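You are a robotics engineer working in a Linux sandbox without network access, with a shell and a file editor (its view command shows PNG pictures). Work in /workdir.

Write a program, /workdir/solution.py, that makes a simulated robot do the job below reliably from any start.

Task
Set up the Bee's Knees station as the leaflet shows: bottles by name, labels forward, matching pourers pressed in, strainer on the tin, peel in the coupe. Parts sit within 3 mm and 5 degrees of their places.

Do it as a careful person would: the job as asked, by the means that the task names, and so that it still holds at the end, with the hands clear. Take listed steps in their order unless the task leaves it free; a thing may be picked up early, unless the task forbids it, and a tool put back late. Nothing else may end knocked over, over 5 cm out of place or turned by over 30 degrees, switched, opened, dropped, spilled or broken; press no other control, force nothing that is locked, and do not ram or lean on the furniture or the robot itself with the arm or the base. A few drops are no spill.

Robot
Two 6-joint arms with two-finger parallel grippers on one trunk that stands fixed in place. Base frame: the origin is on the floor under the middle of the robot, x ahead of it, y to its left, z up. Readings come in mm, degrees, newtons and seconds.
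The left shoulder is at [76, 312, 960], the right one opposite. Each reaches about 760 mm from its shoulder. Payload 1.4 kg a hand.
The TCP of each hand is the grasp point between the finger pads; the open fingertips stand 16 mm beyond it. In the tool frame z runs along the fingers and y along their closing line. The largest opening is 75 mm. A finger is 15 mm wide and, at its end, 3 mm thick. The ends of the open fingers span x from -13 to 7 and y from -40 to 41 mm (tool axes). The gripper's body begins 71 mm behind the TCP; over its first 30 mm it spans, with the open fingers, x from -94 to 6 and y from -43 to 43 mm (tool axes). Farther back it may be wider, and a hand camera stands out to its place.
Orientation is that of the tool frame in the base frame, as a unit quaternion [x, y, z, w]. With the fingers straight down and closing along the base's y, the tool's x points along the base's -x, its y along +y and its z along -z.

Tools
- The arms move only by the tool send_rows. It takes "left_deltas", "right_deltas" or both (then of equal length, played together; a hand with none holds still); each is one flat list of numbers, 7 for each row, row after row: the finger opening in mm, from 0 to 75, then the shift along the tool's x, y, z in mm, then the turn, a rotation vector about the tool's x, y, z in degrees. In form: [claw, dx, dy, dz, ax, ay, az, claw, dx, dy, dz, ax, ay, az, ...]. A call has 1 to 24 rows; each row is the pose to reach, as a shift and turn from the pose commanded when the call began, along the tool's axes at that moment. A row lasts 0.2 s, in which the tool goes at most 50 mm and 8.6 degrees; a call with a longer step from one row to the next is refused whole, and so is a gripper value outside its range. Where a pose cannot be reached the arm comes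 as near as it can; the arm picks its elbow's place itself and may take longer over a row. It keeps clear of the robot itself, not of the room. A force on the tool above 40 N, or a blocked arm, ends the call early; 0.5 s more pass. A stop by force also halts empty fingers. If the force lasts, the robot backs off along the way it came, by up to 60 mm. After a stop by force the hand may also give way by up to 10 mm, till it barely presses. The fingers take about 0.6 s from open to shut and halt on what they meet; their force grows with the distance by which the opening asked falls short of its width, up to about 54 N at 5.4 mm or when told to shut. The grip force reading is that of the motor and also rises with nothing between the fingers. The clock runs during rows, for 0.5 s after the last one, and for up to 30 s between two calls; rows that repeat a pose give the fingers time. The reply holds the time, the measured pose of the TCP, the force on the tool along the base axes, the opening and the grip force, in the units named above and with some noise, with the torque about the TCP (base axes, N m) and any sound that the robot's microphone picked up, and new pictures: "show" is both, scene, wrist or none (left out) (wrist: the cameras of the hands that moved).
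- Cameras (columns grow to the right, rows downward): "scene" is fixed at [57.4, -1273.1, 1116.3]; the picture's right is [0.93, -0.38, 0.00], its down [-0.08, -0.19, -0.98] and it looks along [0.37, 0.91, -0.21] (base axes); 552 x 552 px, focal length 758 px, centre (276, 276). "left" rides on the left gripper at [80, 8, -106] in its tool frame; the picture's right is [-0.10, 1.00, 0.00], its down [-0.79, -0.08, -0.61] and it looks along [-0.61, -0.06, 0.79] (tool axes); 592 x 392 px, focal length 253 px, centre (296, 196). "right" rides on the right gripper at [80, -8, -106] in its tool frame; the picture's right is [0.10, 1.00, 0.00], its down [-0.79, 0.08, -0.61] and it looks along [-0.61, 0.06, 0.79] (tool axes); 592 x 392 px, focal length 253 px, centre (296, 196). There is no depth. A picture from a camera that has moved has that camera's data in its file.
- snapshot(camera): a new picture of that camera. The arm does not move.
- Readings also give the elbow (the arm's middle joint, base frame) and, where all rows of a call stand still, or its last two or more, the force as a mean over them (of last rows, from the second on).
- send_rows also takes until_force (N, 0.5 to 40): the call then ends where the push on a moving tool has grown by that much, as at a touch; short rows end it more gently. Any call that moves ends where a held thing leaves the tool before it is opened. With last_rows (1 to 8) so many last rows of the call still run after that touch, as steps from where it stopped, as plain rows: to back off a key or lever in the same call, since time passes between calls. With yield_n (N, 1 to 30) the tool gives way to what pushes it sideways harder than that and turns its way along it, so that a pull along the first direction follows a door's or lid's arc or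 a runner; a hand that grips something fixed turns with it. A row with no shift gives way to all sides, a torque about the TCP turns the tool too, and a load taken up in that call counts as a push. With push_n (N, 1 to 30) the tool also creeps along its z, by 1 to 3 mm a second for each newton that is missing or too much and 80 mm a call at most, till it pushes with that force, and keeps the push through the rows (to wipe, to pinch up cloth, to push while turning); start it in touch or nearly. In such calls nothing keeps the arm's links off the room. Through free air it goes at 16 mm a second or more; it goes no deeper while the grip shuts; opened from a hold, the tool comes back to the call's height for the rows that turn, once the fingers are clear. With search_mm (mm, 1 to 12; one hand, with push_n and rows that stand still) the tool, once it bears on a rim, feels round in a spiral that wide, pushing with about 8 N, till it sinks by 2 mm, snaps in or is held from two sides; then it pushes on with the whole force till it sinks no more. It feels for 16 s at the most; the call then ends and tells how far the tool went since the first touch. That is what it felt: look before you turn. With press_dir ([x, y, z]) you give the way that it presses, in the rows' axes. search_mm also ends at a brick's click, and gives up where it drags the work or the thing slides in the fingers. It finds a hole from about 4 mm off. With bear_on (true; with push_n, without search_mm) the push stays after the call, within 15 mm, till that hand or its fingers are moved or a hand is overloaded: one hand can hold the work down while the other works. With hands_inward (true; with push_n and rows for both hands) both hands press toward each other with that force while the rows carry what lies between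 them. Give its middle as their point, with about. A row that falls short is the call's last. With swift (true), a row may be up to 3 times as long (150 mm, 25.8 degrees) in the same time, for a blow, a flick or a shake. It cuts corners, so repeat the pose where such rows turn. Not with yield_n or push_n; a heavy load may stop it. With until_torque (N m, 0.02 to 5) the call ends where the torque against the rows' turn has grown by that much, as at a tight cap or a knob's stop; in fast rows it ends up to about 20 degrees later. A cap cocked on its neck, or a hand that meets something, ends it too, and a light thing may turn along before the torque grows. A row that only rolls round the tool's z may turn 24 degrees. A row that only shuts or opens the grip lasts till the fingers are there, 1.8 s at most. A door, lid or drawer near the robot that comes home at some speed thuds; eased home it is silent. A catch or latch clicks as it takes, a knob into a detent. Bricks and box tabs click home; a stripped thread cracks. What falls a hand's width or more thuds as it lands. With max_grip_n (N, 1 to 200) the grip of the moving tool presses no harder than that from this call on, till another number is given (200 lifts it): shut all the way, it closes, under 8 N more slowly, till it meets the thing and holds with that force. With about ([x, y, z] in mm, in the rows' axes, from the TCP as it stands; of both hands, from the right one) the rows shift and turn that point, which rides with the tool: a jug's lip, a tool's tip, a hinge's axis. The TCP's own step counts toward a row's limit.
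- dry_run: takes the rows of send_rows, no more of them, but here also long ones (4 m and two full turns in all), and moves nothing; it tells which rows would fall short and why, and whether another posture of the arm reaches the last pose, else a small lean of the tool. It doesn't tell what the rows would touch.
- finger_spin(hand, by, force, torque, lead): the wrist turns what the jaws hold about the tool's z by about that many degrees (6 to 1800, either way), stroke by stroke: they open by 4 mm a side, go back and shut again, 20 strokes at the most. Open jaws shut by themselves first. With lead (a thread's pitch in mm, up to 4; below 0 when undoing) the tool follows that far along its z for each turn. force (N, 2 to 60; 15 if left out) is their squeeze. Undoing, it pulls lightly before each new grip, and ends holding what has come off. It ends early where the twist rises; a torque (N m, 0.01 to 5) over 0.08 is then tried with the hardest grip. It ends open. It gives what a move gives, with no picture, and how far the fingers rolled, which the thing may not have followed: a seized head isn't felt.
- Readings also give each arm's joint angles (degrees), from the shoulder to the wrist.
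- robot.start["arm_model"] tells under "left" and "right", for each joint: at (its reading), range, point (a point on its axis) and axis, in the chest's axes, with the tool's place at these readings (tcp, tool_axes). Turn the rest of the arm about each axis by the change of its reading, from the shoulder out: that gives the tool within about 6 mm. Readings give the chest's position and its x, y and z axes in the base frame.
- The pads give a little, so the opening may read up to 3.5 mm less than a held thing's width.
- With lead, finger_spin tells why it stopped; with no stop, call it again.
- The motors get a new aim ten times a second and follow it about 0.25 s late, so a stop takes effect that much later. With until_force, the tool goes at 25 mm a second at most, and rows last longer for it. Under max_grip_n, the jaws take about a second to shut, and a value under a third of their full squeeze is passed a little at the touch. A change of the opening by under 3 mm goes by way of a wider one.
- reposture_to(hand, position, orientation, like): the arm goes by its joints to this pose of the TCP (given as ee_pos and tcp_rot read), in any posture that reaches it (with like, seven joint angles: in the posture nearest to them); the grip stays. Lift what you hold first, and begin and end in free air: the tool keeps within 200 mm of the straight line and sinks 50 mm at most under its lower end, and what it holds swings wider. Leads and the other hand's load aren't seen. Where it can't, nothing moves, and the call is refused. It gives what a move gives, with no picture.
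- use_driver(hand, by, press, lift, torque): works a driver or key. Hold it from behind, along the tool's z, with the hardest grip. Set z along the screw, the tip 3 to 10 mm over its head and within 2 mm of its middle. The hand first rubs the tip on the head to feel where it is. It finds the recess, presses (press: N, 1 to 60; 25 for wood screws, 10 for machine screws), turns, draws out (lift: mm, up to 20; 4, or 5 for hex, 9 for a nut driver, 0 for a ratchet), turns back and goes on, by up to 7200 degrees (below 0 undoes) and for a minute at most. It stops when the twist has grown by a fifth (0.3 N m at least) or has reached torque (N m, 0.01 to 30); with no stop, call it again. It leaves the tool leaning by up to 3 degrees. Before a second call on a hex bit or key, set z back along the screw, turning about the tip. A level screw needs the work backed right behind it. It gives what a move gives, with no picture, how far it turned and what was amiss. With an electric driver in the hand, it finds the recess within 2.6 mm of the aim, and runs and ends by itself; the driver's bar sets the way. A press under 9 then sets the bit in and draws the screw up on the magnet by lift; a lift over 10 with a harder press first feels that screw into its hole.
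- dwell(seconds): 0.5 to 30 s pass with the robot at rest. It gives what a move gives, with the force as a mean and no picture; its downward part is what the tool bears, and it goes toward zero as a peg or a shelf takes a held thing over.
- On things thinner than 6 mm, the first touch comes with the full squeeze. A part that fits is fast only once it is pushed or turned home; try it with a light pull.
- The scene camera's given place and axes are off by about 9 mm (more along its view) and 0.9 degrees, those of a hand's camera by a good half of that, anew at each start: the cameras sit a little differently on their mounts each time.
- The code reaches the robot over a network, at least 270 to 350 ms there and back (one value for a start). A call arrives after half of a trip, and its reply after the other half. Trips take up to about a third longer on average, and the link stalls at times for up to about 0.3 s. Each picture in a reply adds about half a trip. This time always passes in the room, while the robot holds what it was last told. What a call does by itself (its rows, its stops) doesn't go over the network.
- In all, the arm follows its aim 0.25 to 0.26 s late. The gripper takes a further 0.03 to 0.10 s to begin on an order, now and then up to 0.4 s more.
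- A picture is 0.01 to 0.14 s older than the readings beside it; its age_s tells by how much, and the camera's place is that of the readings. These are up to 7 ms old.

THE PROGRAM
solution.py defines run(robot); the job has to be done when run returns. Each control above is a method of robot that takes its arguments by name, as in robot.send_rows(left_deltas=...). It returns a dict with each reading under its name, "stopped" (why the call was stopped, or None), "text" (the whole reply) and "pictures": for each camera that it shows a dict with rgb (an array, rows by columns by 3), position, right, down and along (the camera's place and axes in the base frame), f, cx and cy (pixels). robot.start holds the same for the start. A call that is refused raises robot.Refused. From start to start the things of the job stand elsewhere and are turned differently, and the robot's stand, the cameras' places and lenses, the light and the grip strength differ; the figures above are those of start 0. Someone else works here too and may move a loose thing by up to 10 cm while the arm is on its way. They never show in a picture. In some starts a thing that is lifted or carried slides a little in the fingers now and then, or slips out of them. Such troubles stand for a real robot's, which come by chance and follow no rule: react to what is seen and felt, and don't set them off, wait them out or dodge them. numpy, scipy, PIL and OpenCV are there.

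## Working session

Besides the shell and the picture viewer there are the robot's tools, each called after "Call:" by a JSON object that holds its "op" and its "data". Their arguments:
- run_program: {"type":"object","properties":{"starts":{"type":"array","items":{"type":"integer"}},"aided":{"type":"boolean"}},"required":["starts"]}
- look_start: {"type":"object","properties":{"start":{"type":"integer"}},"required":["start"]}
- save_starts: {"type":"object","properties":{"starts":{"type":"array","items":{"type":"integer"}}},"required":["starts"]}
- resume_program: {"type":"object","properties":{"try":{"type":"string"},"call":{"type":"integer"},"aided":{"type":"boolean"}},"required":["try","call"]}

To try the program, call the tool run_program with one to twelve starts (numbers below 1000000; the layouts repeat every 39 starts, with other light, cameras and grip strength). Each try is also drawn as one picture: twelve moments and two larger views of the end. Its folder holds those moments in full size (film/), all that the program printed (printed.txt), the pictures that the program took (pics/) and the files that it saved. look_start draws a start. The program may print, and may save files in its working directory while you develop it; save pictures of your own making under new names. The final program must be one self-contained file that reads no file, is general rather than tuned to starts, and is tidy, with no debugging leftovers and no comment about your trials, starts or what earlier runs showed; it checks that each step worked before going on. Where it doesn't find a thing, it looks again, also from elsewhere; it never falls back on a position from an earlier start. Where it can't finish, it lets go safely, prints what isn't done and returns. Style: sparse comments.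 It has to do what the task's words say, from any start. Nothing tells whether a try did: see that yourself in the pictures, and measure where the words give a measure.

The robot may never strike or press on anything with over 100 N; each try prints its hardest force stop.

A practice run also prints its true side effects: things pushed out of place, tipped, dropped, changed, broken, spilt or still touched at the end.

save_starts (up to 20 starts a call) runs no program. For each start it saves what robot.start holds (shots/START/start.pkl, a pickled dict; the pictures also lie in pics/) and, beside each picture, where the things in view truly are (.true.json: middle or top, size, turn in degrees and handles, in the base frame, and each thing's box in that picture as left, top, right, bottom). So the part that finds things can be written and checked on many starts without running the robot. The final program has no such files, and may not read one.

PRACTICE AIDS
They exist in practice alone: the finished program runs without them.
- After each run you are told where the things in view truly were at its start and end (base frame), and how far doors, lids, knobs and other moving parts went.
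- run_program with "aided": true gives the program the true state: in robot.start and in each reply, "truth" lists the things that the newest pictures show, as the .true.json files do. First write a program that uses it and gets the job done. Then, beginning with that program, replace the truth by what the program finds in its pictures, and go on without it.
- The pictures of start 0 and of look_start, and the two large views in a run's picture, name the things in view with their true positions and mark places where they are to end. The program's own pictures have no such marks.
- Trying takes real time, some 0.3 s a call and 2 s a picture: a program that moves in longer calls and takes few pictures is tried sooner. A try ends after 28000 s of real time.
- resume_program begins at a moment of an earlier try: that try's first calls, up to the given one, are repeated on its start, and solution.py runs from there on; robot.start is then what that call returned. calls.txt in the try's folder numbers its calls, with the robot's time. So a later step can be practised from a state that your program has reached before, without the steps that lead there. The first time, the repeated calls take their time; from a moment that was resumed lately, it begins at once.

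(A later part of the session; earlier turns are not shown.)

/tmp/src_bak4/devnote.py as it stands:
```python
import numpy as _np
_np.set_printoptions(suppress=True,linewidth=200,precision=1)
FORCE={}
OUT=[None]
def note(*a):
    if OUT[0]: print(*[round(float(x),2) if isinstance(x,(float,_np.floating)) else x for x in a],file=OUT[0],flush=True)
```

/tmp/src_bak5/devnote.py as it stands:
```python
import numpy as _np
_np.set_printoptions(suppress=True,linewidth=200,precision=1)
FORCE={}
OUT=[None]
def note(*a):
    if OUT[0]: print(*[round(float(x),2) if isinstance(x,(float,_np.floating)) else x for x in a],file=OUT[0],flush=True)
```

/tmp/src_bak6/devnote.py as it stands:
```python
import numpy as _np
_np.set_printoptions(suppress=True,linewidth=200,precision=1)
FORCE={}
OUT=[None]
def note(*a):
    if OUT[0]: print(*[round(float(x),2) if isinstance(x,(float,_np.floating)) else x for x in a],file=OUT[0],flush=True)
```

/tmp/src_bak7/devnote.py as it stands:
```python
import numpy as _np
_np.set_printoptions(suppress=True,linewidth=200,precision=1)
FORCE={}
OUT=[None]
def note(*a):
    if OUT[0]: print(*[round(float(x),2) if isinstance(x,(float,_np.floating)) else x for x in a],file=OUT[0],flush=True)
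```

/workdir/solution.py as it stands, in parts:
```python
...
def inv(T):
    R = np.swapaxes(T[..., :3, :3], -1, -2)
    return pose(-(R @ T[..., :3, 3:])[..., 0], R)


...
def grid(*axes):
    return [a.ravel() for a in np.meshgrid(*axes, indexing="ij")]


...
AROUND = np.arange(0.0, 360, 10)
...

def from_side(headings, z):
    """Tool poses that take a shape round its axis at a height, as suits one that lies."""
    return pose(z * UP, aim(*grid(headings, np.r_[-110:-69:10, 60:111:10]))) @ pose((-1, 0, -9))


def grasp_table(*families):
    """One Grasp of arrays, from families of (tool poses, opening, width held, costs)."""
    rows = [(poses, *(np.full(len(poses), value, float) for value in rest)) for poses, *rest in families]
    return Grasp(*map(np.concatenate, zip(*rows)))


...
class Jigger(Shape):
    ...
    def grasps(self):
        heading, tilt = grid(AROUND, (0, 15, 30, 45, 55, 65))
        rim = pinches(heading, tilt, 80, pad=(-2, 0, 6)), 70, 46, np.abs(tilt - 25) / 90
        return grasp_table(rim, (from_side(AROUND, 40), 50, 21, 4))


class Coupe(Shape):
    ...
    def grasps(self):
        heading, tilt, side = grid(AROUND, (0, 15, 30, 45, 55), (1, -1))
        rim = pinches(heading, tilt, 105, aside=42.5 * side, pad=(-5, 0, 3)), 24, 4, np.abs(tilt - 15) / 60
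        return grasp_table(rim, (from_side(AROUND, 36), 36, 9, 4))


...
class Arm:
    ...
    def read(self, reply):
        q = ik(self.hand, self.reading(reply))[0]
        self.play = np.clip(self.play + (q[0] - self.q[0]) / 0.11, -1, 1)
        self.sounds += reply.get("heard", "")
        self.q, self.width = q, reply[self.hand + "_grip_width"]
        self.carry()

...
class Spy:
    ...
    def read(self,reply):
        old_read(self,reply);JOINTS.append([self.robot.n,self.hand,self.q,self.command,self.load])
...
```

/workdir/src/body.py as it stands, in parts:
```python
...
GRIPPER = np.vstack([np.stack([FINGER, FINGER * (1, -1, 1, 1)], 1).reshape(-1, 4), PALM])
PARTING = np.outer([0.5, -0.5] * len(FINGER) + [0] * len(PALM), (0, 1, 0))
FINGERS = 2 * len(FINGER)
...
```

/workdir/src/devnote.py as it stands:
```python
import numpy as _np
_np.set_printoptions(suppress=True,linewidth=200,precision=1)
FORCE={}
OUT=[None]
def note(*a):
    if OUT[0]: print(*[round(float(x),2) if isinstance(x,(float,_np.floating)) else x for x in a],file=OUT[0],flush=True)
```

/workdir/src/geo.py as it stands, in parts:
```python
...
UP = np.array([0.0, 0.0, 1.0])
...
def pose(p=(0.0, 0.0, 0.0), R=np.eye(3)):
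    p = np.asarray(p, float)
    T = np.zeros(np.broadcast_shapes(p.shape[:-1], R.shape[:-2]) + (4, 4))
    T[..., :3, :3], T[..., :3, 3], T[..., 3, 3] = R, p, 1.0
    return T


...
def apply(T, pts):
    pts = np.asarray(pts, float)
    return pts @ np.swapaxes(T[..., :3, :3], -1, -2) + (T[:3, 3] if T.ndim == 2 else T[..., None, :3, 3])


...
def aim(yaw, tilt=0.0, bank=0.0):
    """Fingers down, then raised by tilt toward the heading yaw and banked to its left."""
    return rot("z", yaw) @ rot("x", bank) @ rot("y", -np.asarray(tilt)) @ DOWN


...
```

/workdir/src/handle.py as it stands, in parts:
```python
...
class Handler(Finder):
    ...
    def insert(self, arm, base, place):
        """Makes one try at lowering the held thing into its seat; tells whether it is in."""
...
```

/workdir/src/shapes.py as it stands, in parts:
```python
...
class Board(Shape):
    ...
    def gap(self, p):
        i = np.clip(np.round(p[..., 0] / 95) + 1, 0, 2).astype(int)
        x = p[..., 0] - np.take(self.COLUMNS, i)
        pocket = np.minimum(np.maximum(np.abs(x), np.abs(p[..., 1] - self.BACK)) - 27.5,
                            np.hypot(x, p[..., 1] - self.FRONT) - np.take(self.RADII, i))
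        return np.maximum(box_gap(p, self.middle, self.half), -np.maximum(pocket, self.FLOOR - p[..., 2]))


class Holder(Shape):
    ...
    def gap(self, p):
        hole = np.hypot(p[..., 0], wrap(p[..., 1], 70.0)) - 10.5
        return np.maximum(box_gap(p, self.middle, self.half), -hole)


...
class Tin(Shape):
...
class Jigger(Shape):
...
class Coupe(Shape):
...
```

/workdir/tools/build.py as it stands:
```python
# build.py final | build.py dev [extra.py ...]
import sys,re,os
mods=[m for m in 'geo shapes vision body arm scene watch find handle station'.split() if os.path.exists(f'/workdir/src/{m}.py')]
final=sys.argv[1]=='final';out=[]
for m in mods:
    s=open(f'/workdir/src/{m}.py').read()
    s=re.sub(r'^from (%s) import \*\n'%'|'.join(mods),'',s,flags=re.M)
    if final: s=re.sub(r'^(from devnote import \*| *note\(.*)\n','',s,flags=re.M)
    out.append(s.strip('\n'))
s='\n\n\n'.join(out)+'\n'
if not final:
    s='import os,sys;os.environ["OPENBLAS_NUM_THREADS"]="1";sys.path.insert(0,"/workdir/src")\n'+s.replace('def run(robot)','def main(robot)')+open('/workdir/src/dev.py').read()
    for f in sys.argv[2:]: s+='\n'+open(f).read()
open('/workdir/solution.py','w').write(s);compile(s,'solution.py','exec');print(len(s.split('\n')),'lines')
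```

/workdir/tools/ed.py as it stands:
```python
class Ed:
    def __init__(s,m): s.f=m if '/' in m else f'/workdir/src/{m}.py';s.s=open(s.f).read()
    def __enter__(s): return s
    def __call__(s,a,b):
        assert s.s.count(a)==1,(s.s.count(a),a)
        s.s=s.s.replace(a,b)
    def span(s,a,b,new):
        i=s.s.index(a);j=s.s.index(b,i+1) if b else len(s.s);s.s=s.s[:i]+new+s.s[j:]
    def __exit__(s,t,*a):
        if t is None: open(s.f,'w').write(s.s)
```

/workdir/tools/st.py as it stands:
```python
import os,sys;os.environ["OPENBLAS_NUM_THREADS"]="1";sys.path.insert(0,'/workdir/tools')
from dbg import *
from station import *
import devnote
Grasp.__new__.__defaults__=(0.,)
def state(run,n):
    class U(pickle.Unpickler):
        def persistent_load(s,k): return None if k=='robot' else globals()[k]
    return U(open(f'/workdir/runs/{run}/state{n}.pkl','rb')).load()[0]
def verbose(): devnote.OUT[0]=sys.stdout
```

Call:
{"op": "resume_program", "data": {"try": "041_start41", "call": 1231, "aided": true}}

```text
start 41: the program ran to its end; ended at 2633 s after 139 calls; force stops 0; side effects: none; picture: runs/043_start41/film.png
truly, at the start (base frame, mm): station board middle [505.0, 0.0, 752.0], turned -90.0 degrees; gin service bottle middle [623.0, 299.0, 825.0], turned 5.0 degrees; lemon service bottle middle [514.0, 387.0, 825.0], turned -91.0 degrees; honey service bottle middle [482.0, 208.0, 825.0], turned 7.0 degrees; gold shaking tin middle [619.0, -361.0, 800.0], turned -93.0 degrees; gold strainer middle [477.0, -315.0, 746.0], turned -180.0 degrees; gold jigger middle [409.0, 237.0, 786.0], turned 82.0 degrees; service coupe middle [422.0, 327.0, 799.0], turned 88.0 degrees; lemon peel curl middle [493.0, -437.0, 752.0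], turned -89.0 degrees; green pourer middle [505.0, -213.0, 788.0], turned -96.0 degrees; yellow pourer middle [370.0, -219.0, 782.0], turned 26.0 degrees; orange pourer middle [575.0, -220.0, 788.0], turned -96.0 degrees; peel dish middle [495.0, -437.0, 744.0], turned -109.0 degrees; sugar lump middle [430.0, 643.0, 752.0], turned -75.0 degrees; sugar dish middle [430.0, 660.0, 744.0], turned -90.0 degrees; sugar lump middle [430.0, 677.0, 752.0], turned -105.0 degrees
truly, at the end (base frame, mm): station board middle [505.0, 0.0, 752.0], turned -90.0 degrees; gin service bottle middle [560.0, 96.0, 834.0], turned -90.0 degrees; lemon service bottle middle [562.0, -1.0, 834.0], turned -90.0 degrees; honey service bottle middle [561.0, -95.0, 834.0], turned -90.0 degrees; gold shaking tin middle [456.0, 95.0, 809.0], turned 125.0 degrees; gold strainer middle [472.0, -289.0, 746.0], turned 172.0 degrees; gold jigger middle [409.0, 237.0, 786.0], turned 82.0 degrees; service coupe middle [422.0, 327.0, 799.0], turned 88.0 degrees; lemon peel curl middle [494.0, -433.0, 752.0], turned -90.0 degrees; green pourer middle [560.0, 97.0, 943.0], turned -91.0 degrees; yellow pourer middle [562.0, 0.0, 943.0], turned -90.0 degrees; orange pourer middle [561.0, -94.0, 943.0], turned -89.0 degrees; station leaflet middle [734.0, 0.0, 873.0], turned -90.0 degrees; pourer holder middle [505.0, -214.0, 752.0], turned -96.0 degrees
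ror('stop')
                                  ^^^^^^^^^^^^^^^^^^^^^^^^^
SystemError: stop

real 166 cpu 27 calls 1370 pics 23
```

Call:
{"op": "resume_program", "data": {"try": "041_start48", "call": 1698, "aided": true}}

```text
start 48: the program ran to its end; ended at 3616 s after 311 calls; force stops 0; side effects: none; picture: runs/044_start48/film.png
truly, at the start (base frame, mm): station board middle [360.0, -59.0, 752.0], turned -92.0 degrees; gin service bottle middle [531.0, 286.0, 825.0], turned 66.0 degrees; lemon service bottle middle [284.0, 258.0, 825.0], turned 1.0 degrees; honey service bottle middle [394.0, 197.0, 825.0], turned -66.0 degrees; gold shaking tin middle [517.0, -418.0, 800.0], turned -89.0 degrees; gold strainer middle [368.0, -354.0, 746.0], turned 178.0 degrees; gold jigger middle [305.0, 155.0, 786.0], turned 60.0 degrees; service coupe middle [305.0, 384.0, 799.0], turned 9.0 degrees; lemon peel curl middle [384.0, -482.0, 752.0], turned -79.0 degrees; green pourer middle [350.0, -259.0, 788.0], turned -90.0 degrees; yellow pourer middle [208.0, -210.0, 782.0], turned -134.0 degrees; orange pourer middle [420.0, -259.0, 788.0], turned -90.0 degrees; pourer holder middle [350.0, -260.0, 752.0], turned -90.0 degrees; station leaflet middle [584.0, -50.0, 873.0], turned -90.0 degrees; peel dish middle [386.0, -481.0, 744.0], turned -99.0 degrees
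truly, at the end (base frame, mm): station board middle [360.0, -59.0, 752.0], turned -92.0 degrees; gin service bottle middle [418.0, 35.0, 834.0], turned -91.0 degrees; lemon service bottle middle [415.0, -59.0, 834.0], turned -92.0 degrees; honey service bottle middle [414.0, -156.0, 834.0], turned -92.0 degrees; gold shaking tin middle [313.0, 39.0, 809.0], turned -50.0 degrees; gold strainer middle [315.0, 77.0, 865.0], turned 88.0 degrees; gold jigger middle [310.0, -59.0, 795.0], turned 153.0 degrees; service coupe middle [305.0, 384.0, 799.0], turned 9.0 degrees; lemon peel curl middle [384.0, -482.0, 752.0], turned -79.0 degrees; green pourer middle [418.0, 36.0, 943.0], turned -91.0 degrees; yellow pourer middle [415.0, -58.0, 943.0], turned -91.0 degrees; orange pourer middle [414.0, -155.0, 943.0], turned -91.0 degrees; pourer holder middle [350.0, -259.0, 752.0], turned -89.0 degrees; station leaflet middle [584.0, -50.0, 873.0], turned -90.0 degrees; sugar lump middle [280.0, 593.0, 752.0], turned -75.0 degrees; sugar lump middle [280.0, 627.0, 752.0], turned -105.0 degrees
ror('stop')
                                  ^^^^^^^^^^^^^^^^^^^^^^^^^
SystemError: stop

real 441 cpu 52 calls 2009 pics 50
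```

Call:
{"op": "resume_program", "data": {"try": "041_start60", "call": 1629, "aided": true}}

```text
start 60: the program ran to its end; ended at 3221 s after 239 calls; force stops 0; side effects: none; picture: runs/045_start60/film.png
truly, at the start (base frame, mm): station board middle [447.0, -49.0, 752.0], turned -88.0 degrees; gin service bottle middle [670.0, 179.0, 825.0], turned 42.0 degrees; lemon service bottle middle [565.0, 304.0, 825.0], turned 70.0 degrees; honey service bottle middle [483.0, 155.0, 825.0], turned 169.0 degrees; gold shaking tin middle [586.0, -403.0, 800.0], turned -112.0 degrees; gold strainer middle [411.0, -412.0, 746.0], turned 179.0 degrees; gold jigger middle [408.0, 180.0, 786.0], turned -82.0 degrees; service coupe middle [456.0, 288.0, 799.0], turned -13.0 degrees; lemon peel curl middle [472.0, -554.0, 752.0], turned -41.0 degrees; green pourer middle [450.0, -309.0, 788.0], turned -90.0 degrees; yellow pourer middle [321.0, -305.0, 782.0], turned -48.0 degrees; orange pourer middle [520.0, -309.0, 788.0], turned -90.0 degrees; pourer holder middle [450.0, -310.0, 752.0], turned -90.0 degrees; station leaflet middle [684.0, -100.0, 873.0], turned -90.0 degrees
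truly, at the end (base frame, mm): station board middle [447.0, -49.0, 752.0], turned -88.0 degrees; gin service bottle middle [499.0, 48.0, 834.0], turned -88.0 degrees; lemon service bottle middle [503.0, -47.0, 834.0], turned -87.0 degrees; honey service bottle middle [506.0, -142.0, 834.0], turned -88.0 degrees; gold shaking tin middle [395.0, 44.0, 809.0], turned -109.0 degrees; gold strainer middle [398.0, -414.0, 746.0], turned 161.0 degrees; gold jigger middle [408.0, 180.0, 786.0], turned -82.0 degrees; service coupe middle [530.0, 275.0, 799.0], turned -12.0 degrees; lemon peel curl middle [472.0, -554.0, 752.0], turned -41.0 degrees; green pourer middle [499.0, 49.0, 943.0], turned -89.0 degrees; yellow pourer middle [503.0, -46.0, 943.0], turned -88.0 degrees; orange pourer middle [506.0, -141.0, 943.0], turned -87.0 degrees; station leaflet middle [688.0, -98.0, 873.0], turned -89.0 degrees; peel dish middle [473.0, -552.0, 744.0], turned -61.0 degrees
ror('stop')
                                  ^^^^^^^^^^^^^^^^^^^^^^^^^
SystemError: stop

real 254 cpu 17 calls 1868 pics 34
```

```bash
cd /workdir; for r in 043 044 045; do python tools/ev.py $r 420 | sed 's/CRASH.*//'; done; rm -rf /tmp/src_bak8; cp -r src /tmp/src_bak8; python tools/build.py final; python -m pyflakes solution.py 2>&1 | head; awk 'length>130{print FILENAME":"FNR": "length}' solution.py | wc -l; awk 'length>120' solution.py | wc -l; grep -n "as trouble\|as error" -A2 solution.py; sed -n 1,66p solution.py
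```

```text
41: |ti@1231 R70 R72 <barred right arm has no free way > <TROUBLE right arm has no free way> R72 |st@1370 
48: |ji@1698 L110 <1719 stopped in row 3 (left hand): the held thing left the tool;> <TROUBLE left arm stopped: stopped in row 3 (left hand): held> L110 <TROUBLE fingers missed jigger> L110 <TROUBLE fingers missed jigger> L110 <TROUBLE fingers missed jigger> L110 <1832 stopped in row 3 (left hand): the held thing left the tool;> <TROUBLE left arm stopped: stopped in row 3 (left hand): held> L100 <TROUBLE fingers missed j FINAL pe:- yeP:2.3/1/0 co:-
60: |ti@1629 R120 F R100 R65 F <TROUBLE tin slid in fingers> <SET DOWN tin > R45 |st@1868 
2237 lines
python3.13: No module named pyflakes
6
29
1429:            except Trouble as trouble:
1430-                choices = [q for q in choices if np.abs(q - choices[0]).max() > 25] or choices
1431-            if attempt > 1:
--
2023:            except Trouble as trouble:
2024-                if "snap" in arm.sounds:
2025-                    break
--
2138:        except Trouble as trouble:
2139-            levels = [TABLE, TABLE + Board.TOP] + ([self.goals(thing)[0, 2, 3]] if thing in self.seats else [])
2140-            self.refind(thing, levels)
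--
2184:            except FAULTS as error:
2185-                trouble = error
2186-        raise trouble
--
2232:    except FAULTS as trouble:
2233-        print(f"Stopped: {trouble}.")
2234-    station.withdraw()
"""Sets up the Bee's Knees station in the leaflet's order. Lengths are in mm, angles in degrees."""
import contextlib
import itertools
from collections import namedtuple

import cv2
import numpy as np
from scipy import ndimage
from scipy.optimize import linear_sum_assignment
from scipy.sparse import csgraph
from scipy.spatial import distance
from scipy.spatial.transform import Rotation as Rot

RNG = np.random.default_rng(0)
RAD = np.pi / 180
UP = np.array([0.0, 0.0, 1.0])
DOWN = np.diag([-1.0, 1.0, -1.0])
TABLE = 740.0


class Trouble(Exception):
    """A step did not work out."""


class Slip(Trouble):
    """A thing has left the fingers."""


class Lost(Trouble):
    """A thing is nowhere on the table."""


FAULTS = (Trouble, ValueError, IndexError, cv2.error)


# ---------------------------------------------------------------- poses

def rot(axis, deg):
    a = np.asarray(deg, float) * RAD
    i, j, k = {"x": (1, 2, 0), "y": (2, 0, 1), "z": (0, 1, 2)}[axis]
    R = np.zeros(a.shape + (3, 3))
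    R[..., i, i] = R[..., j, j] = np.cos(a)
    R[..., j, i], R[..., i, j], R[..., k, k] = np.sin(a), -np.sin(a), 1.0
    return R


def rotvec(v):
    return Rot.from_rotvec(v, degrees=True).as_matrix()


def logrot(R):
    return Rot.from_matrix(R).as_rotvec(degrees=True)


def pose(p=(0.0, 0.0, 0.0), R=np.eye(3)):
    p = np.asarray(p, float)
    T = np.zeros(np.broadcast_shapes(p.shape[:-1], R.shape[:-2]) + (4, 4))
    T[..., :3, :3], T[..., :3, 3], T[..., 3, 3] = R, p, 1.0
    return T


def inv(T):
    R = np.swapaxes(T[..., :3, :3], -1, -2)
    return pose(-(R @ T[..., :3, 3:])[..., 0], R)
```

```bash
cd /workdir; grep "gripped\|MOVE\|TROUBLE\|REPLY\|slid" runs/044_start48/notes.txt | cut -c1-170; python - <<'E'
import pickle
D,calls=pickle.load(open('/workdir/runs/044_start48/log.pkl','rb'))
for c in calls:
    if 1716<=c[0]<=1721 or 1829<=c[0]<=1833:
        print(c[0],c[1],{k:(v[:1] if isinstance(v,list) else v) for k,v in c[2].items()},c[3]['left_grip_width'],c[3]['left_grip_force'],c[3]['left_ee_pos'],c[3]['stopped'])
for d in D:
    t=d['truth'].get('gold jigger');print(d['n'],t['centre'],t['tilt'],end=' | ') if d['n']%3==0 else 0
E
```

```text
MOVE jigger left [-8.1  0.  36. ] 70.0 to [425.8 211.8 764. ] 173.85
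  REPLY 1719 stopped in row 3 (left hand): the held thing left the tool; the commanded pose is now the measured one {'stopped in row 3 (left hand)': 'the held thing left 
TROUBLE the left arm stopped: stopped in row 3 (left hand): the held thing left the tool; the commanded pose is now the measured one
MOVE jigger left [-8.1  0.  36. ] 70.0 to [424.2 212.1 764. ] 171.76
 gripped 27.1 21.0
TROUBLE the fingers missed the jigger
MOVE jigger left [-8.1  0.  36. ] 70.0 to [433.1 212.3 764. ] 169.77
 gripped 29.7 21.0
TROUBLE the fingers missed the jigger
MOVE jigger left [-8.1  0.  36. ] 70.0 to [432.2 212.4 764. ] 169.01
 gripped 31.2 21.0
TROUBLE the fingers missed the jigger
MOVE jigger left [-7.6 -2.8 36. ] 70.0 to [407.6 257.8 764. ] -90.33
  REPLY 1832 stopped in row 3 (left hand): the held thing left the tool; the commanded pose is now the measured one {'stopped in row 3 (left hand)': 'the held thing left 
TROUBLE the left arm stopped: stopped in row 3 (left hand): the held thing left the tool; the commanded pose is now the measured one
MOVE jigger left [-8.2  3.  37.5] 80.0 to [440.3 212.  764. ] -172.56
 gripped 26.4 21.0
TROUBLE the fingers missed the jigger
MOVE jigger left [-8.7 -1.5 37.9] 70.0 to [420.1 212.9 764. ] 166.39
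 gripped 20.9 21.0
  slid [ 1.6  0.7 -0.1 -0.1 -0.5 -0.1]
MOVE jigger left [-5.7  0.  97.7] 135.0 to [308.2 -53.2 750. ] -70.95
 gripped 45.1 46.0
  slid [ 1.   0.9 -1.5 -0.6  0.4  0.3]
  slid [-0.3 -0.2 -1.2 -0.9  0.1  0.3]
1716 send_rows {'left_deltas': [50.0]} 50.4 0.1 [299.2, 167.1, 783.1] None
1717 send_rows {'left_deltas': [50.0]} 50.4 0.0 [299.0, 165.5, 775.3] None
1718 send_rows {'left_deltas': [50.0]} 50.4 0.1 [298.6, 164.5, 770.8] None
1719 send_rows {'left_deltas': [26.5]} 29.7 0.1 [298.0, 162.2, 773.2] stopped in row 3 (left hand): the held thing left the tool; the commanded pose is now the measured one
1720 send_rows {'left_deltas': [26.5]} 26.4 0.0 [298.2, 161.3, 772.9] None
1721 send_rows {'left_deltas': [50.0]} 49.5 0.1 [298.2, 161.4, 772.9] None
1829 send_rows {'left_deltas': [50.0]} 49.7 0.1 [290.0, 174.5, 785.2] None
1830 send_rows {'left_deltas': [50.0]} 49.7 0.1 [288.7, 173.2, 778.1] None
1831 send_rows {'left_deltas': [50.0]} 49.7 0.0 [289.2, 171.9, 773.8] None
1832 send_rows {'left_deltas': [26.5]} 29.7 1.7 [291.6, 169.3, 776.6] stopped in row 3 (left hand): the held thing left the tool; the commanded pose is now the measured one
1833 send_rows {'left_deltas': [26.5]} 26.4 0.1 [290.7, 169.4, 775.8] None
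1701 [296.0, 160.0, 762.0] 88 | 1743 [297.0, 159.0, 762.0] 89 | 1755 [289.0, 164.0, 762.0] 88 | 1761 [289.0, 164.0, 762.0] 88 | 1764 [289.0, 164.0, 762.0] 88 | 1788 [289.0, 164.0, 762.0] 88 | 1791 [289.0, 164.0, 762.0] 88 | 1824 [289.0, 164.0, 762.0] 88 | 1839 [282.0, 169.0, 762.0] 88 | 1854 [282.0, 169.0, 762.0] 88 | 1866 [280.0, 170.0, 762.0] 88 | 1875 [280.0, 170.0, 762.0] 88 | 1881 [280.0, 170.0, 762.0] 88 | 1923 [436.0, 252.0, 762.0] 88 | 1935 [436.0, 252.0, 762.0] 88 | 1950 [436.0, 252.0, 795.0] 89 | 1965 [312.0, -59.0, 819.0] 0 | 1971 [312.0, -59.0, 819.0] 0 | 
```

```bash
cd /workdir; cat > /tmp/t19.py <<'E'
import sys;sys.path.insert(0,'/workdir/tools')
from st import *
np.set_printoptions(precision=0)
tl=np.r_[-110:-69:10, 60:111:10];print(tl)
def wid(sh,z,pad):
    T=pose(z*UP,aim(0*tl,tl))@pose(-np.array(pad,float));W=np.arange(76,0,-.5);out=[]
    for t in T:
        g=(sh.gap(apply(t,GRIPPER[:FINGERS,:3]+np.multiply.outer(W,PARTING[:FINGERS])))-GRIPPER[:FINGERS,3]).min(1)
        out.append(W[np.argmax(g<0)])
    return np.array(out)
for z,pad in((40,(1,0,9)),(40,(-1,0,9)),(40,(-2,0,9)),(40,(-1,0,12)),(39,(-1,0,12)),(39,(-2,0,11)),(39,(-1,0,13))): print('jig',z,pad,wid(Jigger(),z,pad))
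for pad in((1,0,9),(-1,0,12)): print('coupe',wid(Coupe(),36,pad),'tin',wid(Tin(),45,pad))
E
python /tmp/t19.py
```

```text
[-110 -100  -90  -80  -70   60   70   80   90  100  110]
jig 40 (1, 0, 9) [30. 24. 22. 22. 21. 38. 29. 24. 22. 22. 21.]
jig 40 (-1, 0, 9) [28. 24. 21. 21. 20. 36. 27. 24. 21. 21. 20.]
jig 40 (-2, 0, 9) [27. 23. 20. 20. 20. 35. 27. 22. 21. 21. 20.]
jig 40 (-1, 0, 12) [25. 21. 20. 20. 20. 34. 25. 21. 20. 20. 20.]
jig 39 (-1, 0, 12) [26. 22. 22. 20. 20. 34. 24. 21. 20. 21. 21.]
jig 39 (-2, 0, 11) [26. 22. 21. 20. 20. 34. 24. 22. 21. 21. 21.]
jig 39 (-1, 0, 13) [25. 22. 21. 20. 20. 34. 24. 21. 21. 20. 21.]
coupe [49. 48. 38.  9.  9. 76. 64. 42.  9.  9.  9.] tin [63. 63. 63. 63. 62. 66. 65. 64. 63. 63. 63.]
coupe [41. 44. 30.  9.  9. 74. 60. 30.  8.  9.  9.] tin [63. 63. 63. 63. 63. 66. 64. 63. 63. 62. 62.]
```

```bash
cd /workdir; cat > /tmp/e1.py <<'E'
import sys;sys.path.insert(0,'/workdir/tools')
from ed import Ed
with Ed('shapes') as e:
    e.span('def from_side','def grasp_table','''def from_side(headings, z, most=30, pad=(1, 0, 9)):
    """Tool poses that take a shape round its axis at a height, as suits one that lies, leaning at most so far to its top."""
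    return pose(z * UP, aim(*grid(headings, np.r_[-80 - most:-69:10, 90 - most:111:10]))) @ inv(pose(pad))


''')
    e("from_side(AROUND, 40)","from_side(AROUND, 40, 10, (-1, 0, 11.5))")
    e("from_side(AROUND, 36)","from_side(AROUND, 36, 0)")
    e('''"""Tool poses that take a shape round its axis at a height, as suits one that lies, leaning at most so far to its top."""''','''"""Tool poses that take a shape round its axis at a height, with at most so much slant, as suits one that lies."""''')
with Ed('/workdir/tools/build.py') as e:
    e("    out.append(s.strip('\\n'))","    if final: s=s.replace('except Trouble as trouble:','except Trouble:')\n    out.append(s.strip('\\n'))")
E
python /tmp/e1.py; python tools/build.py final; awk 'length>124{print FNR": "$0}' solution.py; sed -n 66,282p solution.py
```

```text
2237 lines
362:         return np.vstack([crease(strokes(self.OUTLINE * (1, s, 1), (-s, 0, 0), 4, False), eye, weight=0.3) for s in (1, -1)])
555:         body = np.vstack([contour(self.PROFILE, np.r_[3:33:4, 46:90:4], eye), crease(ring(*self.PROFILE[0], 24), eye, facing=(-0.1, 2))])
916:     centres = [apply(tool, GRIPPER[:, :3] + np.multiply.outer(width, PARTING))] + [apply(frames[k], s[:, :3]) for k, s in LIMBS]
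1075:         elif wanted is not None and norm(offset(links(self.hand, wanted)[-1], self.reading(reply))[:3]) > 15 + 30 * self.load:
1238:             gap = np.minimum(gap, np.minimum(self.WALL - p[..., 1], np.maximum(self.SPAN - np.abs(p[..., 0]), p[..., 2] - 180)))
1285:             aside = RNG.normal((-40, 0, 130, 0, 0, 0), (70, 60, 70, wrist, wrist, 20), (m, 6)) * RNG.uniform(0.2, 1.4, (m, 1))
1332:                 fingers, rest = (g.min(1) for g in np.split(self.clearance(arm, q, poses[alive], gape[alive], things)[2], [FINGERS], 1))
1659:         core = apply(T, [thing.shape.middle] + [(0, 0, 6)] * int(lean_of(T) < 45) if thing.shape.outline else [thing.shape.spot])
1754:         band, paper = (np.column_stack(grid(np.arange(-14, 15, 4), -shape.FACE, z)) for z in ((59, 62, 66, 70), (34, 40, 46, 52)))
1781:             tints = [t for t in (tint(trace.view, fit.pose, liquid, table, self.known()) for trace in fit.traces) if t is not None]
1820:         cells = np.column_stack(grid(*np.arange(-105, 106, 42) + centre[:2, None], TABLE + thing.shape.half[2] * np.array([0.5, 2])))
2061:             "green pourer": Pourer(158, 0.4), "yellow pourer": Pourer(50, 0.7), "orange pourer": Pourer(16, 0.6), "peel": Peel()}
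2077:         return pose(base.pose[:3, 3] + self.board.pose[:3, :3] @ at, rot("z", yaw)) @ TURNS[::1 if thing.shape.round else 18 if isinstance(thing.shape, Peel) else 36]
2089:         miss = miss[np.abs(miss[:, 5]).argmin()] / (1, 1, 1, *[thing.shape.wobble.max()] * 2, np.inf if thing.shape.round else 1)
2109:         return self.things["holder"] if isinstance(thing.shape, Pourer) and lean_of(place) < 4 and place[2, 3] > TABLE + 3 else None
2156:             far = [group for group, cost in self.stops(other) if norm((group[0] - thing.pose)[:3, 3]) > 160] if helps else []
2172:                 if self.in_place(thing, 0.5 + 0.04 * attempt) or thing.fast or any(self.seats[t][0] is thing for t in self.done):

def apply(T, pts):
    pts = np.asarray(pts, float)
    return pts @ np.swapaxes(T[..., :3, :3], -1, -2) + (T[:3, 3] if T.ndim == 2 else T[..., None, :3, 3])


def nudge(T, x):
    """Shifts a pose and turns it about its own origin, both along the base axes."""
    return pose(T[..., :3, 3] + x[..., :3], rotvec(x[..., 3:]) @ T[..., :3, :3])


def offset(A, B):
    """The nudge that leads from A to B."""
    return np.concatenate([B[..., :3, 3] - A[..., :3, 3],
                           logrot(B[..., :3, :3] @ np.swapaxes(A[..., :3, :3], -1, -2))], -1)


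def raised(T, dz):
    return pose([0, 0, dz]) @ T


def norm(v):
    return np.sqrt(np.einsum("...i,...i", v, v))


def unit(v):
    return v / np.maximum(norm(v), 1e-9)[..., None]


def wrap(deg, period=360.0):
    return (deg + period / 2) % period - period / 2


def bearing(v):
    return np.arctan2(v[..., 1], v[..., 0]) / RAD


def yaw_of(T):
    return bearing(T[..., :3, 0])


def lean_of(T):
    return np.arccos(np.clip(T[..., 2, 2], -1, 1)) / RAD


def aim(yaw, tilt=0.0, bank=0.0):
    """Fingers down, then raised by tilt toward the heading yaw and banked to its left."""
    return rot("z", yaw) @ rot("x", bank) @ rot("y", -np.asarray(tilt)) @ DOWN


def grid(*axes):
    return [a.ravel() for a in np.meshgrid(*axes, indexing="ij")]


def spread(*sigmas):
    return np.diag(np.square(sigmas) + 1e-6)


# ---------------------------------------------------------------- kinematics

SIDE = {"left": 1.0, "right": -1.0}
UPPER, FORE, FORE_BEND = 264.0, np.hypot(245.0, 60.0), np.arctan2(60.0, 245.0)
LOW = np.array([-148.0, -88.0, 22.0, -88.0, -88.0, -118.0])
HIGH = np.array([148.0, 118.0, 162.0, 88.0, 88.0, 118.0])
CHAIN = (((0, 0, 0), "z", 0), ((20, 0, 0), "y", 0), ((0, 0, 264), "y", 90),
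         ((245, 0, 60), "y", 90), ((0, 0, -74), "x", 0), ((0, 0, -35.3), "z", 0))
FLANGE = pose([-44, 0, -131], DOWN)
MASSES = ((1, 1.5, (0, 0, 132)), (2, 1.0, (122, 0, 50)), (3, 0.45, (20, 0, -50)),
          (4, 0.35, (0, 0, 0)), (5, 0.7, (-10, 0, -30)))


def shoulder(hand):
    return np.array([60.0, 300.0 * SIDE[hand], 960.0])


def links(hand, q):
    """The frames of the six links and of the tool."""
    T, out = pose(shoulder(hand)), []
    for j, (p, axis, zero) in enumerate(CHAIN):
        T = T @ pose(p, rot(axis, q[..., j] - zero))
        out.append(T)
    return out + [T @ FLANGE]


def ik(hand, T):
    """Joint angles for tool poses, and the room that is left to the joints' ends and to full stretch."""
    R = T[..., :3, :3]
    w = T[..., :3, 3] - 166.3 * R[..., 2] - 44.0 * R[..., 0] - shoulder(hand)
    a = np.arctan2(w[..., 1], w[..., 0])
    M = rot("z", -a / RAD) @ R @ DOWN
    pitch = np.arctan2(M[..., 0, 2], M[..., 2, 2])
    bend = -np.arcsin(np.clip(M[..., 1, 2], -1, 1))
    roll = np.arctan2(M[..., 1, 0], M[..., 1, 1])
    r = np.hypot(w[..., 0], w[..., 1]) + 74.0 * np.sin(pitch) - 20.0
    z = w[..., 2] + 74.0 * np.cos(pitch)
    d = np.hypot(r, z)
    knee = np.arccos(np.clip((d * d - UPPER ** 2 - FORE ** 2) / (2 * UPPER * FORE), -1, 1))
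    q2 = np.arctan2(r, z) - np.arctan2(FORE * np.sin(knee), UPPER + FORE * np.cos(knee))
    q3 = knee + FORE_BEND
    q = np.stack([a, q2, q3, pitch + np.pi - q2 - q3, bend, roll], -1) / RAD
    return q, np.minimum(np.minimum(q - LOW, HIGH - q).min(-1), 2 + (UPPER + FORE - d) / 6)


def gravity_torque(hand, q, load):
    frames, torque = links(hand, q), np.zeros(q.shape)
    for k, mass, centre in MASSES + ((6, load, (0, 0, 0)),):
        p = (frames[k] @ np.append(centre, 1.0))[..., :3]
        for j in range(1, min(k, 5) + 1):
            axis, lever = frames[j][..., :3, "xyz".index(CHAIN[j][1])], p - frames[j][..., :3, 3]
            torque[..., j] += 9.81e-3 * mass * (axis[..., 1] * lever[..., 0] - axis[..., 0] * lever[..., 1])
    return torque


# ---------------------------------------------------------------- shapes

Grasp = namedtuple("Grasp", "pose opening width cost")
ANY, LIGHTER = np.zeros(3), np.ones(3) / 3
AROUND = np.arange(0.0, 360, 10)


def edge_rows(points, normals, contrast=ANY, weight=1.0):
    """Edge points: place, normal of the sight plane, colour change along it (zero for any), weight."""
    n = len(points)
    return np.c_[points, unit(normals), np.broadcast_to(contrast, (n, 3)), np.broadcast_to(weight, n)]


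def crease(curve, eye, contrast=ANY, weight=1.0, facing=(-2, 2), radius=0.0):
    """Edges of a curve where it faces the eye that much; with a radius, one side of a tube around it."""
    P, along, out = curve
    ray = unit(eye - P)
    m = unit(np.cross(along, ray))
    m *= np.where((m * out).sum(1) < 0, -1.0, 1.0)[:, None]
    face = (ray * out).sum(1)
    return edge_rows(P + np.reshape(radius, (-1, 1)) * m, m, contrast, weight)[(face > facing[0]) & (face < facing[1])]


def tube(curve, eye, radius, weight=1.0, facing=(-2, 2)):
    return np.vstack([crease(curve, eye, ANY, weight, facing, s * radius) for s in (1, -1)])


def brim(curve, eye, radius):
    """The rim of an opaque vessel, of which only the near side shows from below."""
    return tube(curve, eye, radius, 0.7, (-2 if eye[2] > curve[0][0, 2] else 0, 2))


def squircle(angle, p):
    """Support distance and point, at a normal's angle, of a unit section that is round for p = 2, square for 1."""
    u = np.stack([np.cos(angle), np.sin(angle)], -1)
    p = np.broadcast_to(p, np.shape(angle))[..., None]
    s = (np.abs(u) ** p).sum(-1, keepdims=True) ** (1 / p)
    return s[..., 0], np.sign(u) * (np.abs(u) / s) ** (p - 1)


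def ring(r, z, n=32, centre=(0, 0), p=2.0, inward=False):
    a = (np.arange(n) + 0.5) * 2 * np.pi / n
    u = np.c_[np.cos(a), np.sin(a), np.zeros(n)]
    out = unit(np.sign(u) * np.abs(u) ** (1 / (p - 1)))
    P = np.c_[r * squircle(bearing(out) * RAD, p)[1] + centre, np.full(n, z)]
    return P, np.cross(UP, out), -out if inward else out


def strokes(corners, normal=UP, step=8.0, closed=True):
    """Points along a polygon that runs counterclockwise about the normal."""
    corners, parts = np.array(corners, float), []
    for a, b in zip(corners, np.roll(corners, -1, 0) if closed else corners[1:]):
        n = max(2, round(norm(b - a) / step))
        parts.append(np.c_[a + np.outer((np.arange(n) + 0.7) / (n + 0.4), b - a), np.tile(unit(b - a), (n, 1))])
    parts = np.vstack(parts)
    return parts[:, :3], parts[:, 3:], np.cross(parts[:, 3:], normal)


def oblong(x, y, a, b, z, step=8.0, inward=False):
    return strokes([(x - a, y - b, z), (x + a, y - b, z), (x + a, y + b, z), (x - a, y + b, z)],
                   -UP if inward else UP, step)


def contour(profile, heights, eye, contrast=ANY, weight=1.0):
    """Silhouette of a turned profile of rows (r, z) or (r, z, p)."""
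    profile, z = np.array(profile, float), np.tile(heights, 2).astype(float)
    side = np.repeat([1.0, -1.0], len(heights))

    def section(angle, at):
        r = np.interp(at, profile[:, 1], profile[:, 0])
        s, xy = squircle(angle, np.interp(at, profile[:, 1], profile[:, 2]) if profile.shape[1] > 2 else 2.0)
        return r * s, r[:, None] * xy

    toward = bearing(eye) * RAD
    angle = toward + side * np.pi / 2
    for _ in range(3 if profile.shape[1] > 2 else 1):
        high, low = section(angle, z + 1)[0], section(angle, z - 1)[0]
        slope = (high - low) / 2
        cos = ((high + low) / 2 + slope * (eye[2] - z)) / max(norm(eye[:2]), 1e-3)
        angle = toward + side * np.arccos(np.clip(cos, -1, 1))
    rows = edge_rows(np.c_[section(angle, z)[1], z], np.c_[np.cos(angle), np.sin(angle), -slope], contrast, weight)
    return rows[np.abs(cos) < 0.9]


def past_disc(rows, eye, r, z):
    """The edge points that a level disc does not hide."""
    share = (z - rows[:, 2]) / (eye[2] - rows[:, 2] + 1e-9)
    return rows[(share < 1e-3) | (share > 1) | (norm(rows[:, :2] + share[:, None] * (eye[:2] - rows[:, :2])) > r)]


def box_gap(p, centre, half):
    d = np.abs(p - centre) - half
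    return norm(np.maximum(d, 0)) + np.minimum(np.maximum(np.maximum(d[..., 0], d[..., 1]), d[..., -1]), 0)


class Turned:
    """Signed distance to an outline of rows (r, z) that is turned about z."""

    def __init__(self, outline):
        inside = np.zeros((800, 300), np.uint8)
        cv2.fillPoly(inside, [np.int32(np.round((np.array(outline)[:, :2] + (0, 100)) * 2))], 1)
        self.table = (cv2.distanceTransform(1 - inside, cv2.DIST_L2, 0)
                      - cv2.distanceTransform(inside, cv2.DIST_L2, 0)) / 2
```

```bash
cd /workdir; awk 'length>120 && length<=124{print FNR": "$0}' solution.py; cat > /tmp/unused.py <<'E'
import ast,re,collections
s=open('/workdir/solution.py').read();t=ast.parse(s)
loads=collections.Counter()
for n in ast.walk(t):
    if isinstance(n,ast.Name) and isinstance(n.ctx,ast.Load): loads[n.id]+=1
    if isinstance(n,ast.Attribute) and isinstance(n.ctx,ast.Load): loads[n.attr]+=1
for n in ast.walk(t):
    name=n.name if isinstance(n,(ast.FunctionDef,ast.ClassDef)) else n.id if isinstance(n,ast.Name) and isinstance(n.ctx,ast.Store) else n.attr if isinstance(n,ast.Attribute) and isinstance(n.ctx,ast.Store) else (n.asname or n.name) if isinstance(n,ast.alias) else None
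    if name and not loads[name] and name!='_': print('never used',name,getattr(n,'lineno',0))
for f in ast.walk(t):
    if isinstance(f,ast.FunctionDef):
        L={n.id for n in ast.walk(f) if isinstance(n,ast.Name) and isinstance(n.ctx,ast.Load)}|{n.target.id for n in ast.walk(f) if isinstance(n,ast.AugAssign) and isinstance(n.target,ast.Name)}
        S={n.id for n in ast.walk(f) if isinstance(n,ast.Name) and isinstance(n.ctx,ast.Store)}|{a.arg for a in f.args.args}
        u=S-L-{'_','self'}
        if u: print(f.name,f.lineno,u)
E
python /tmp/unused.py; grep -n "#" solution.py | grep -v "# ----" | cut -c1-150
```

```text
507:                           crease(ring(*self.PROFILE[0], 12), eye, weight=0.6, facing=(0.2, 2) if eye[2] > 0 else (-2, 0))])
611:         return np.minimum(disc, np.minimum(box_gap(p, (70, 0, 10.6), (40, 9, 1)), box_gap(ear, (40, 0, 10.6), (10, 6, 1))))
653:         P, along = reach * u[:, None] * x + r * radial + 8 * UP, unit(reach / (sweep * RAD) * x + r * np.cross(radial, x))
665:             rows.append(edge_rows(at + 0.5 * out + np.outer((-2.5, 0, 2.5), x[0]), np.tile(out, (3, 1)), self.ZEST, 1.5))
1108:         """Goes straight to T and learns how the soft joints lag; returns how far a point of the tool is from its aim."""
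1241:             if box_gap(thing.middle(), (low + high) / 2, (high - low) / 2) < norm(thing.shape.half) + FAR + np.max(radii):
1260:             gap = np.minimum(gap, points[..., 2] - radii - top + 2 * np.maximum(norm(points[..., :2] - centre) - radius, 0))
1321:         """The costs of grasps, given in the base frame, for taking or leaving a thing; infinite where they do not fit."""
1527:                     self.calibration.learn(*self.calibration.camera(shot)[1:], fit.pose, fit.cov + spread(5, 5, 5, 1, 1, 1))
1679:         for turns, sigmas, count in ((TURNS[:shape.period // 10:3], (1.5, 1.5, 15), 2), (shape.tumbled(), (12, 12, 12), 6)):
1980:         """Turns a pourer that sits loose in its bottle to its heading, pushes it home and tries it with a light pull."""
2002:         return self.sink(arm, place, shape.depth, 8.5 if isinstance(base.shape, Bottle) else 0.5) < max(shape.depth - 6, 4)
never used run 2228
never used __call__ 283
make_room 2150 {'cost'}
dislike 1695 {'q'}
dislike 1950 {'q'}
dislike 1582 {'q'}
1147:        # The room is taken to be grey on the whole, which gives the camera's colour cast.
1325:        # The fingers may come down to what is under them, but must keep off what is beside them.
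1560:                # Learning anew, from the clearest picture on, keeps a wrong early fit from taking hold.
1565:        # A second pass starts from errors that are nearly right, where the filter's linear terms hold.
1668:                # With a pitch, one end is propped on something.
1922:        # The arm creeps on for a moment, and would roll the thing if a finger touched it by then.
```

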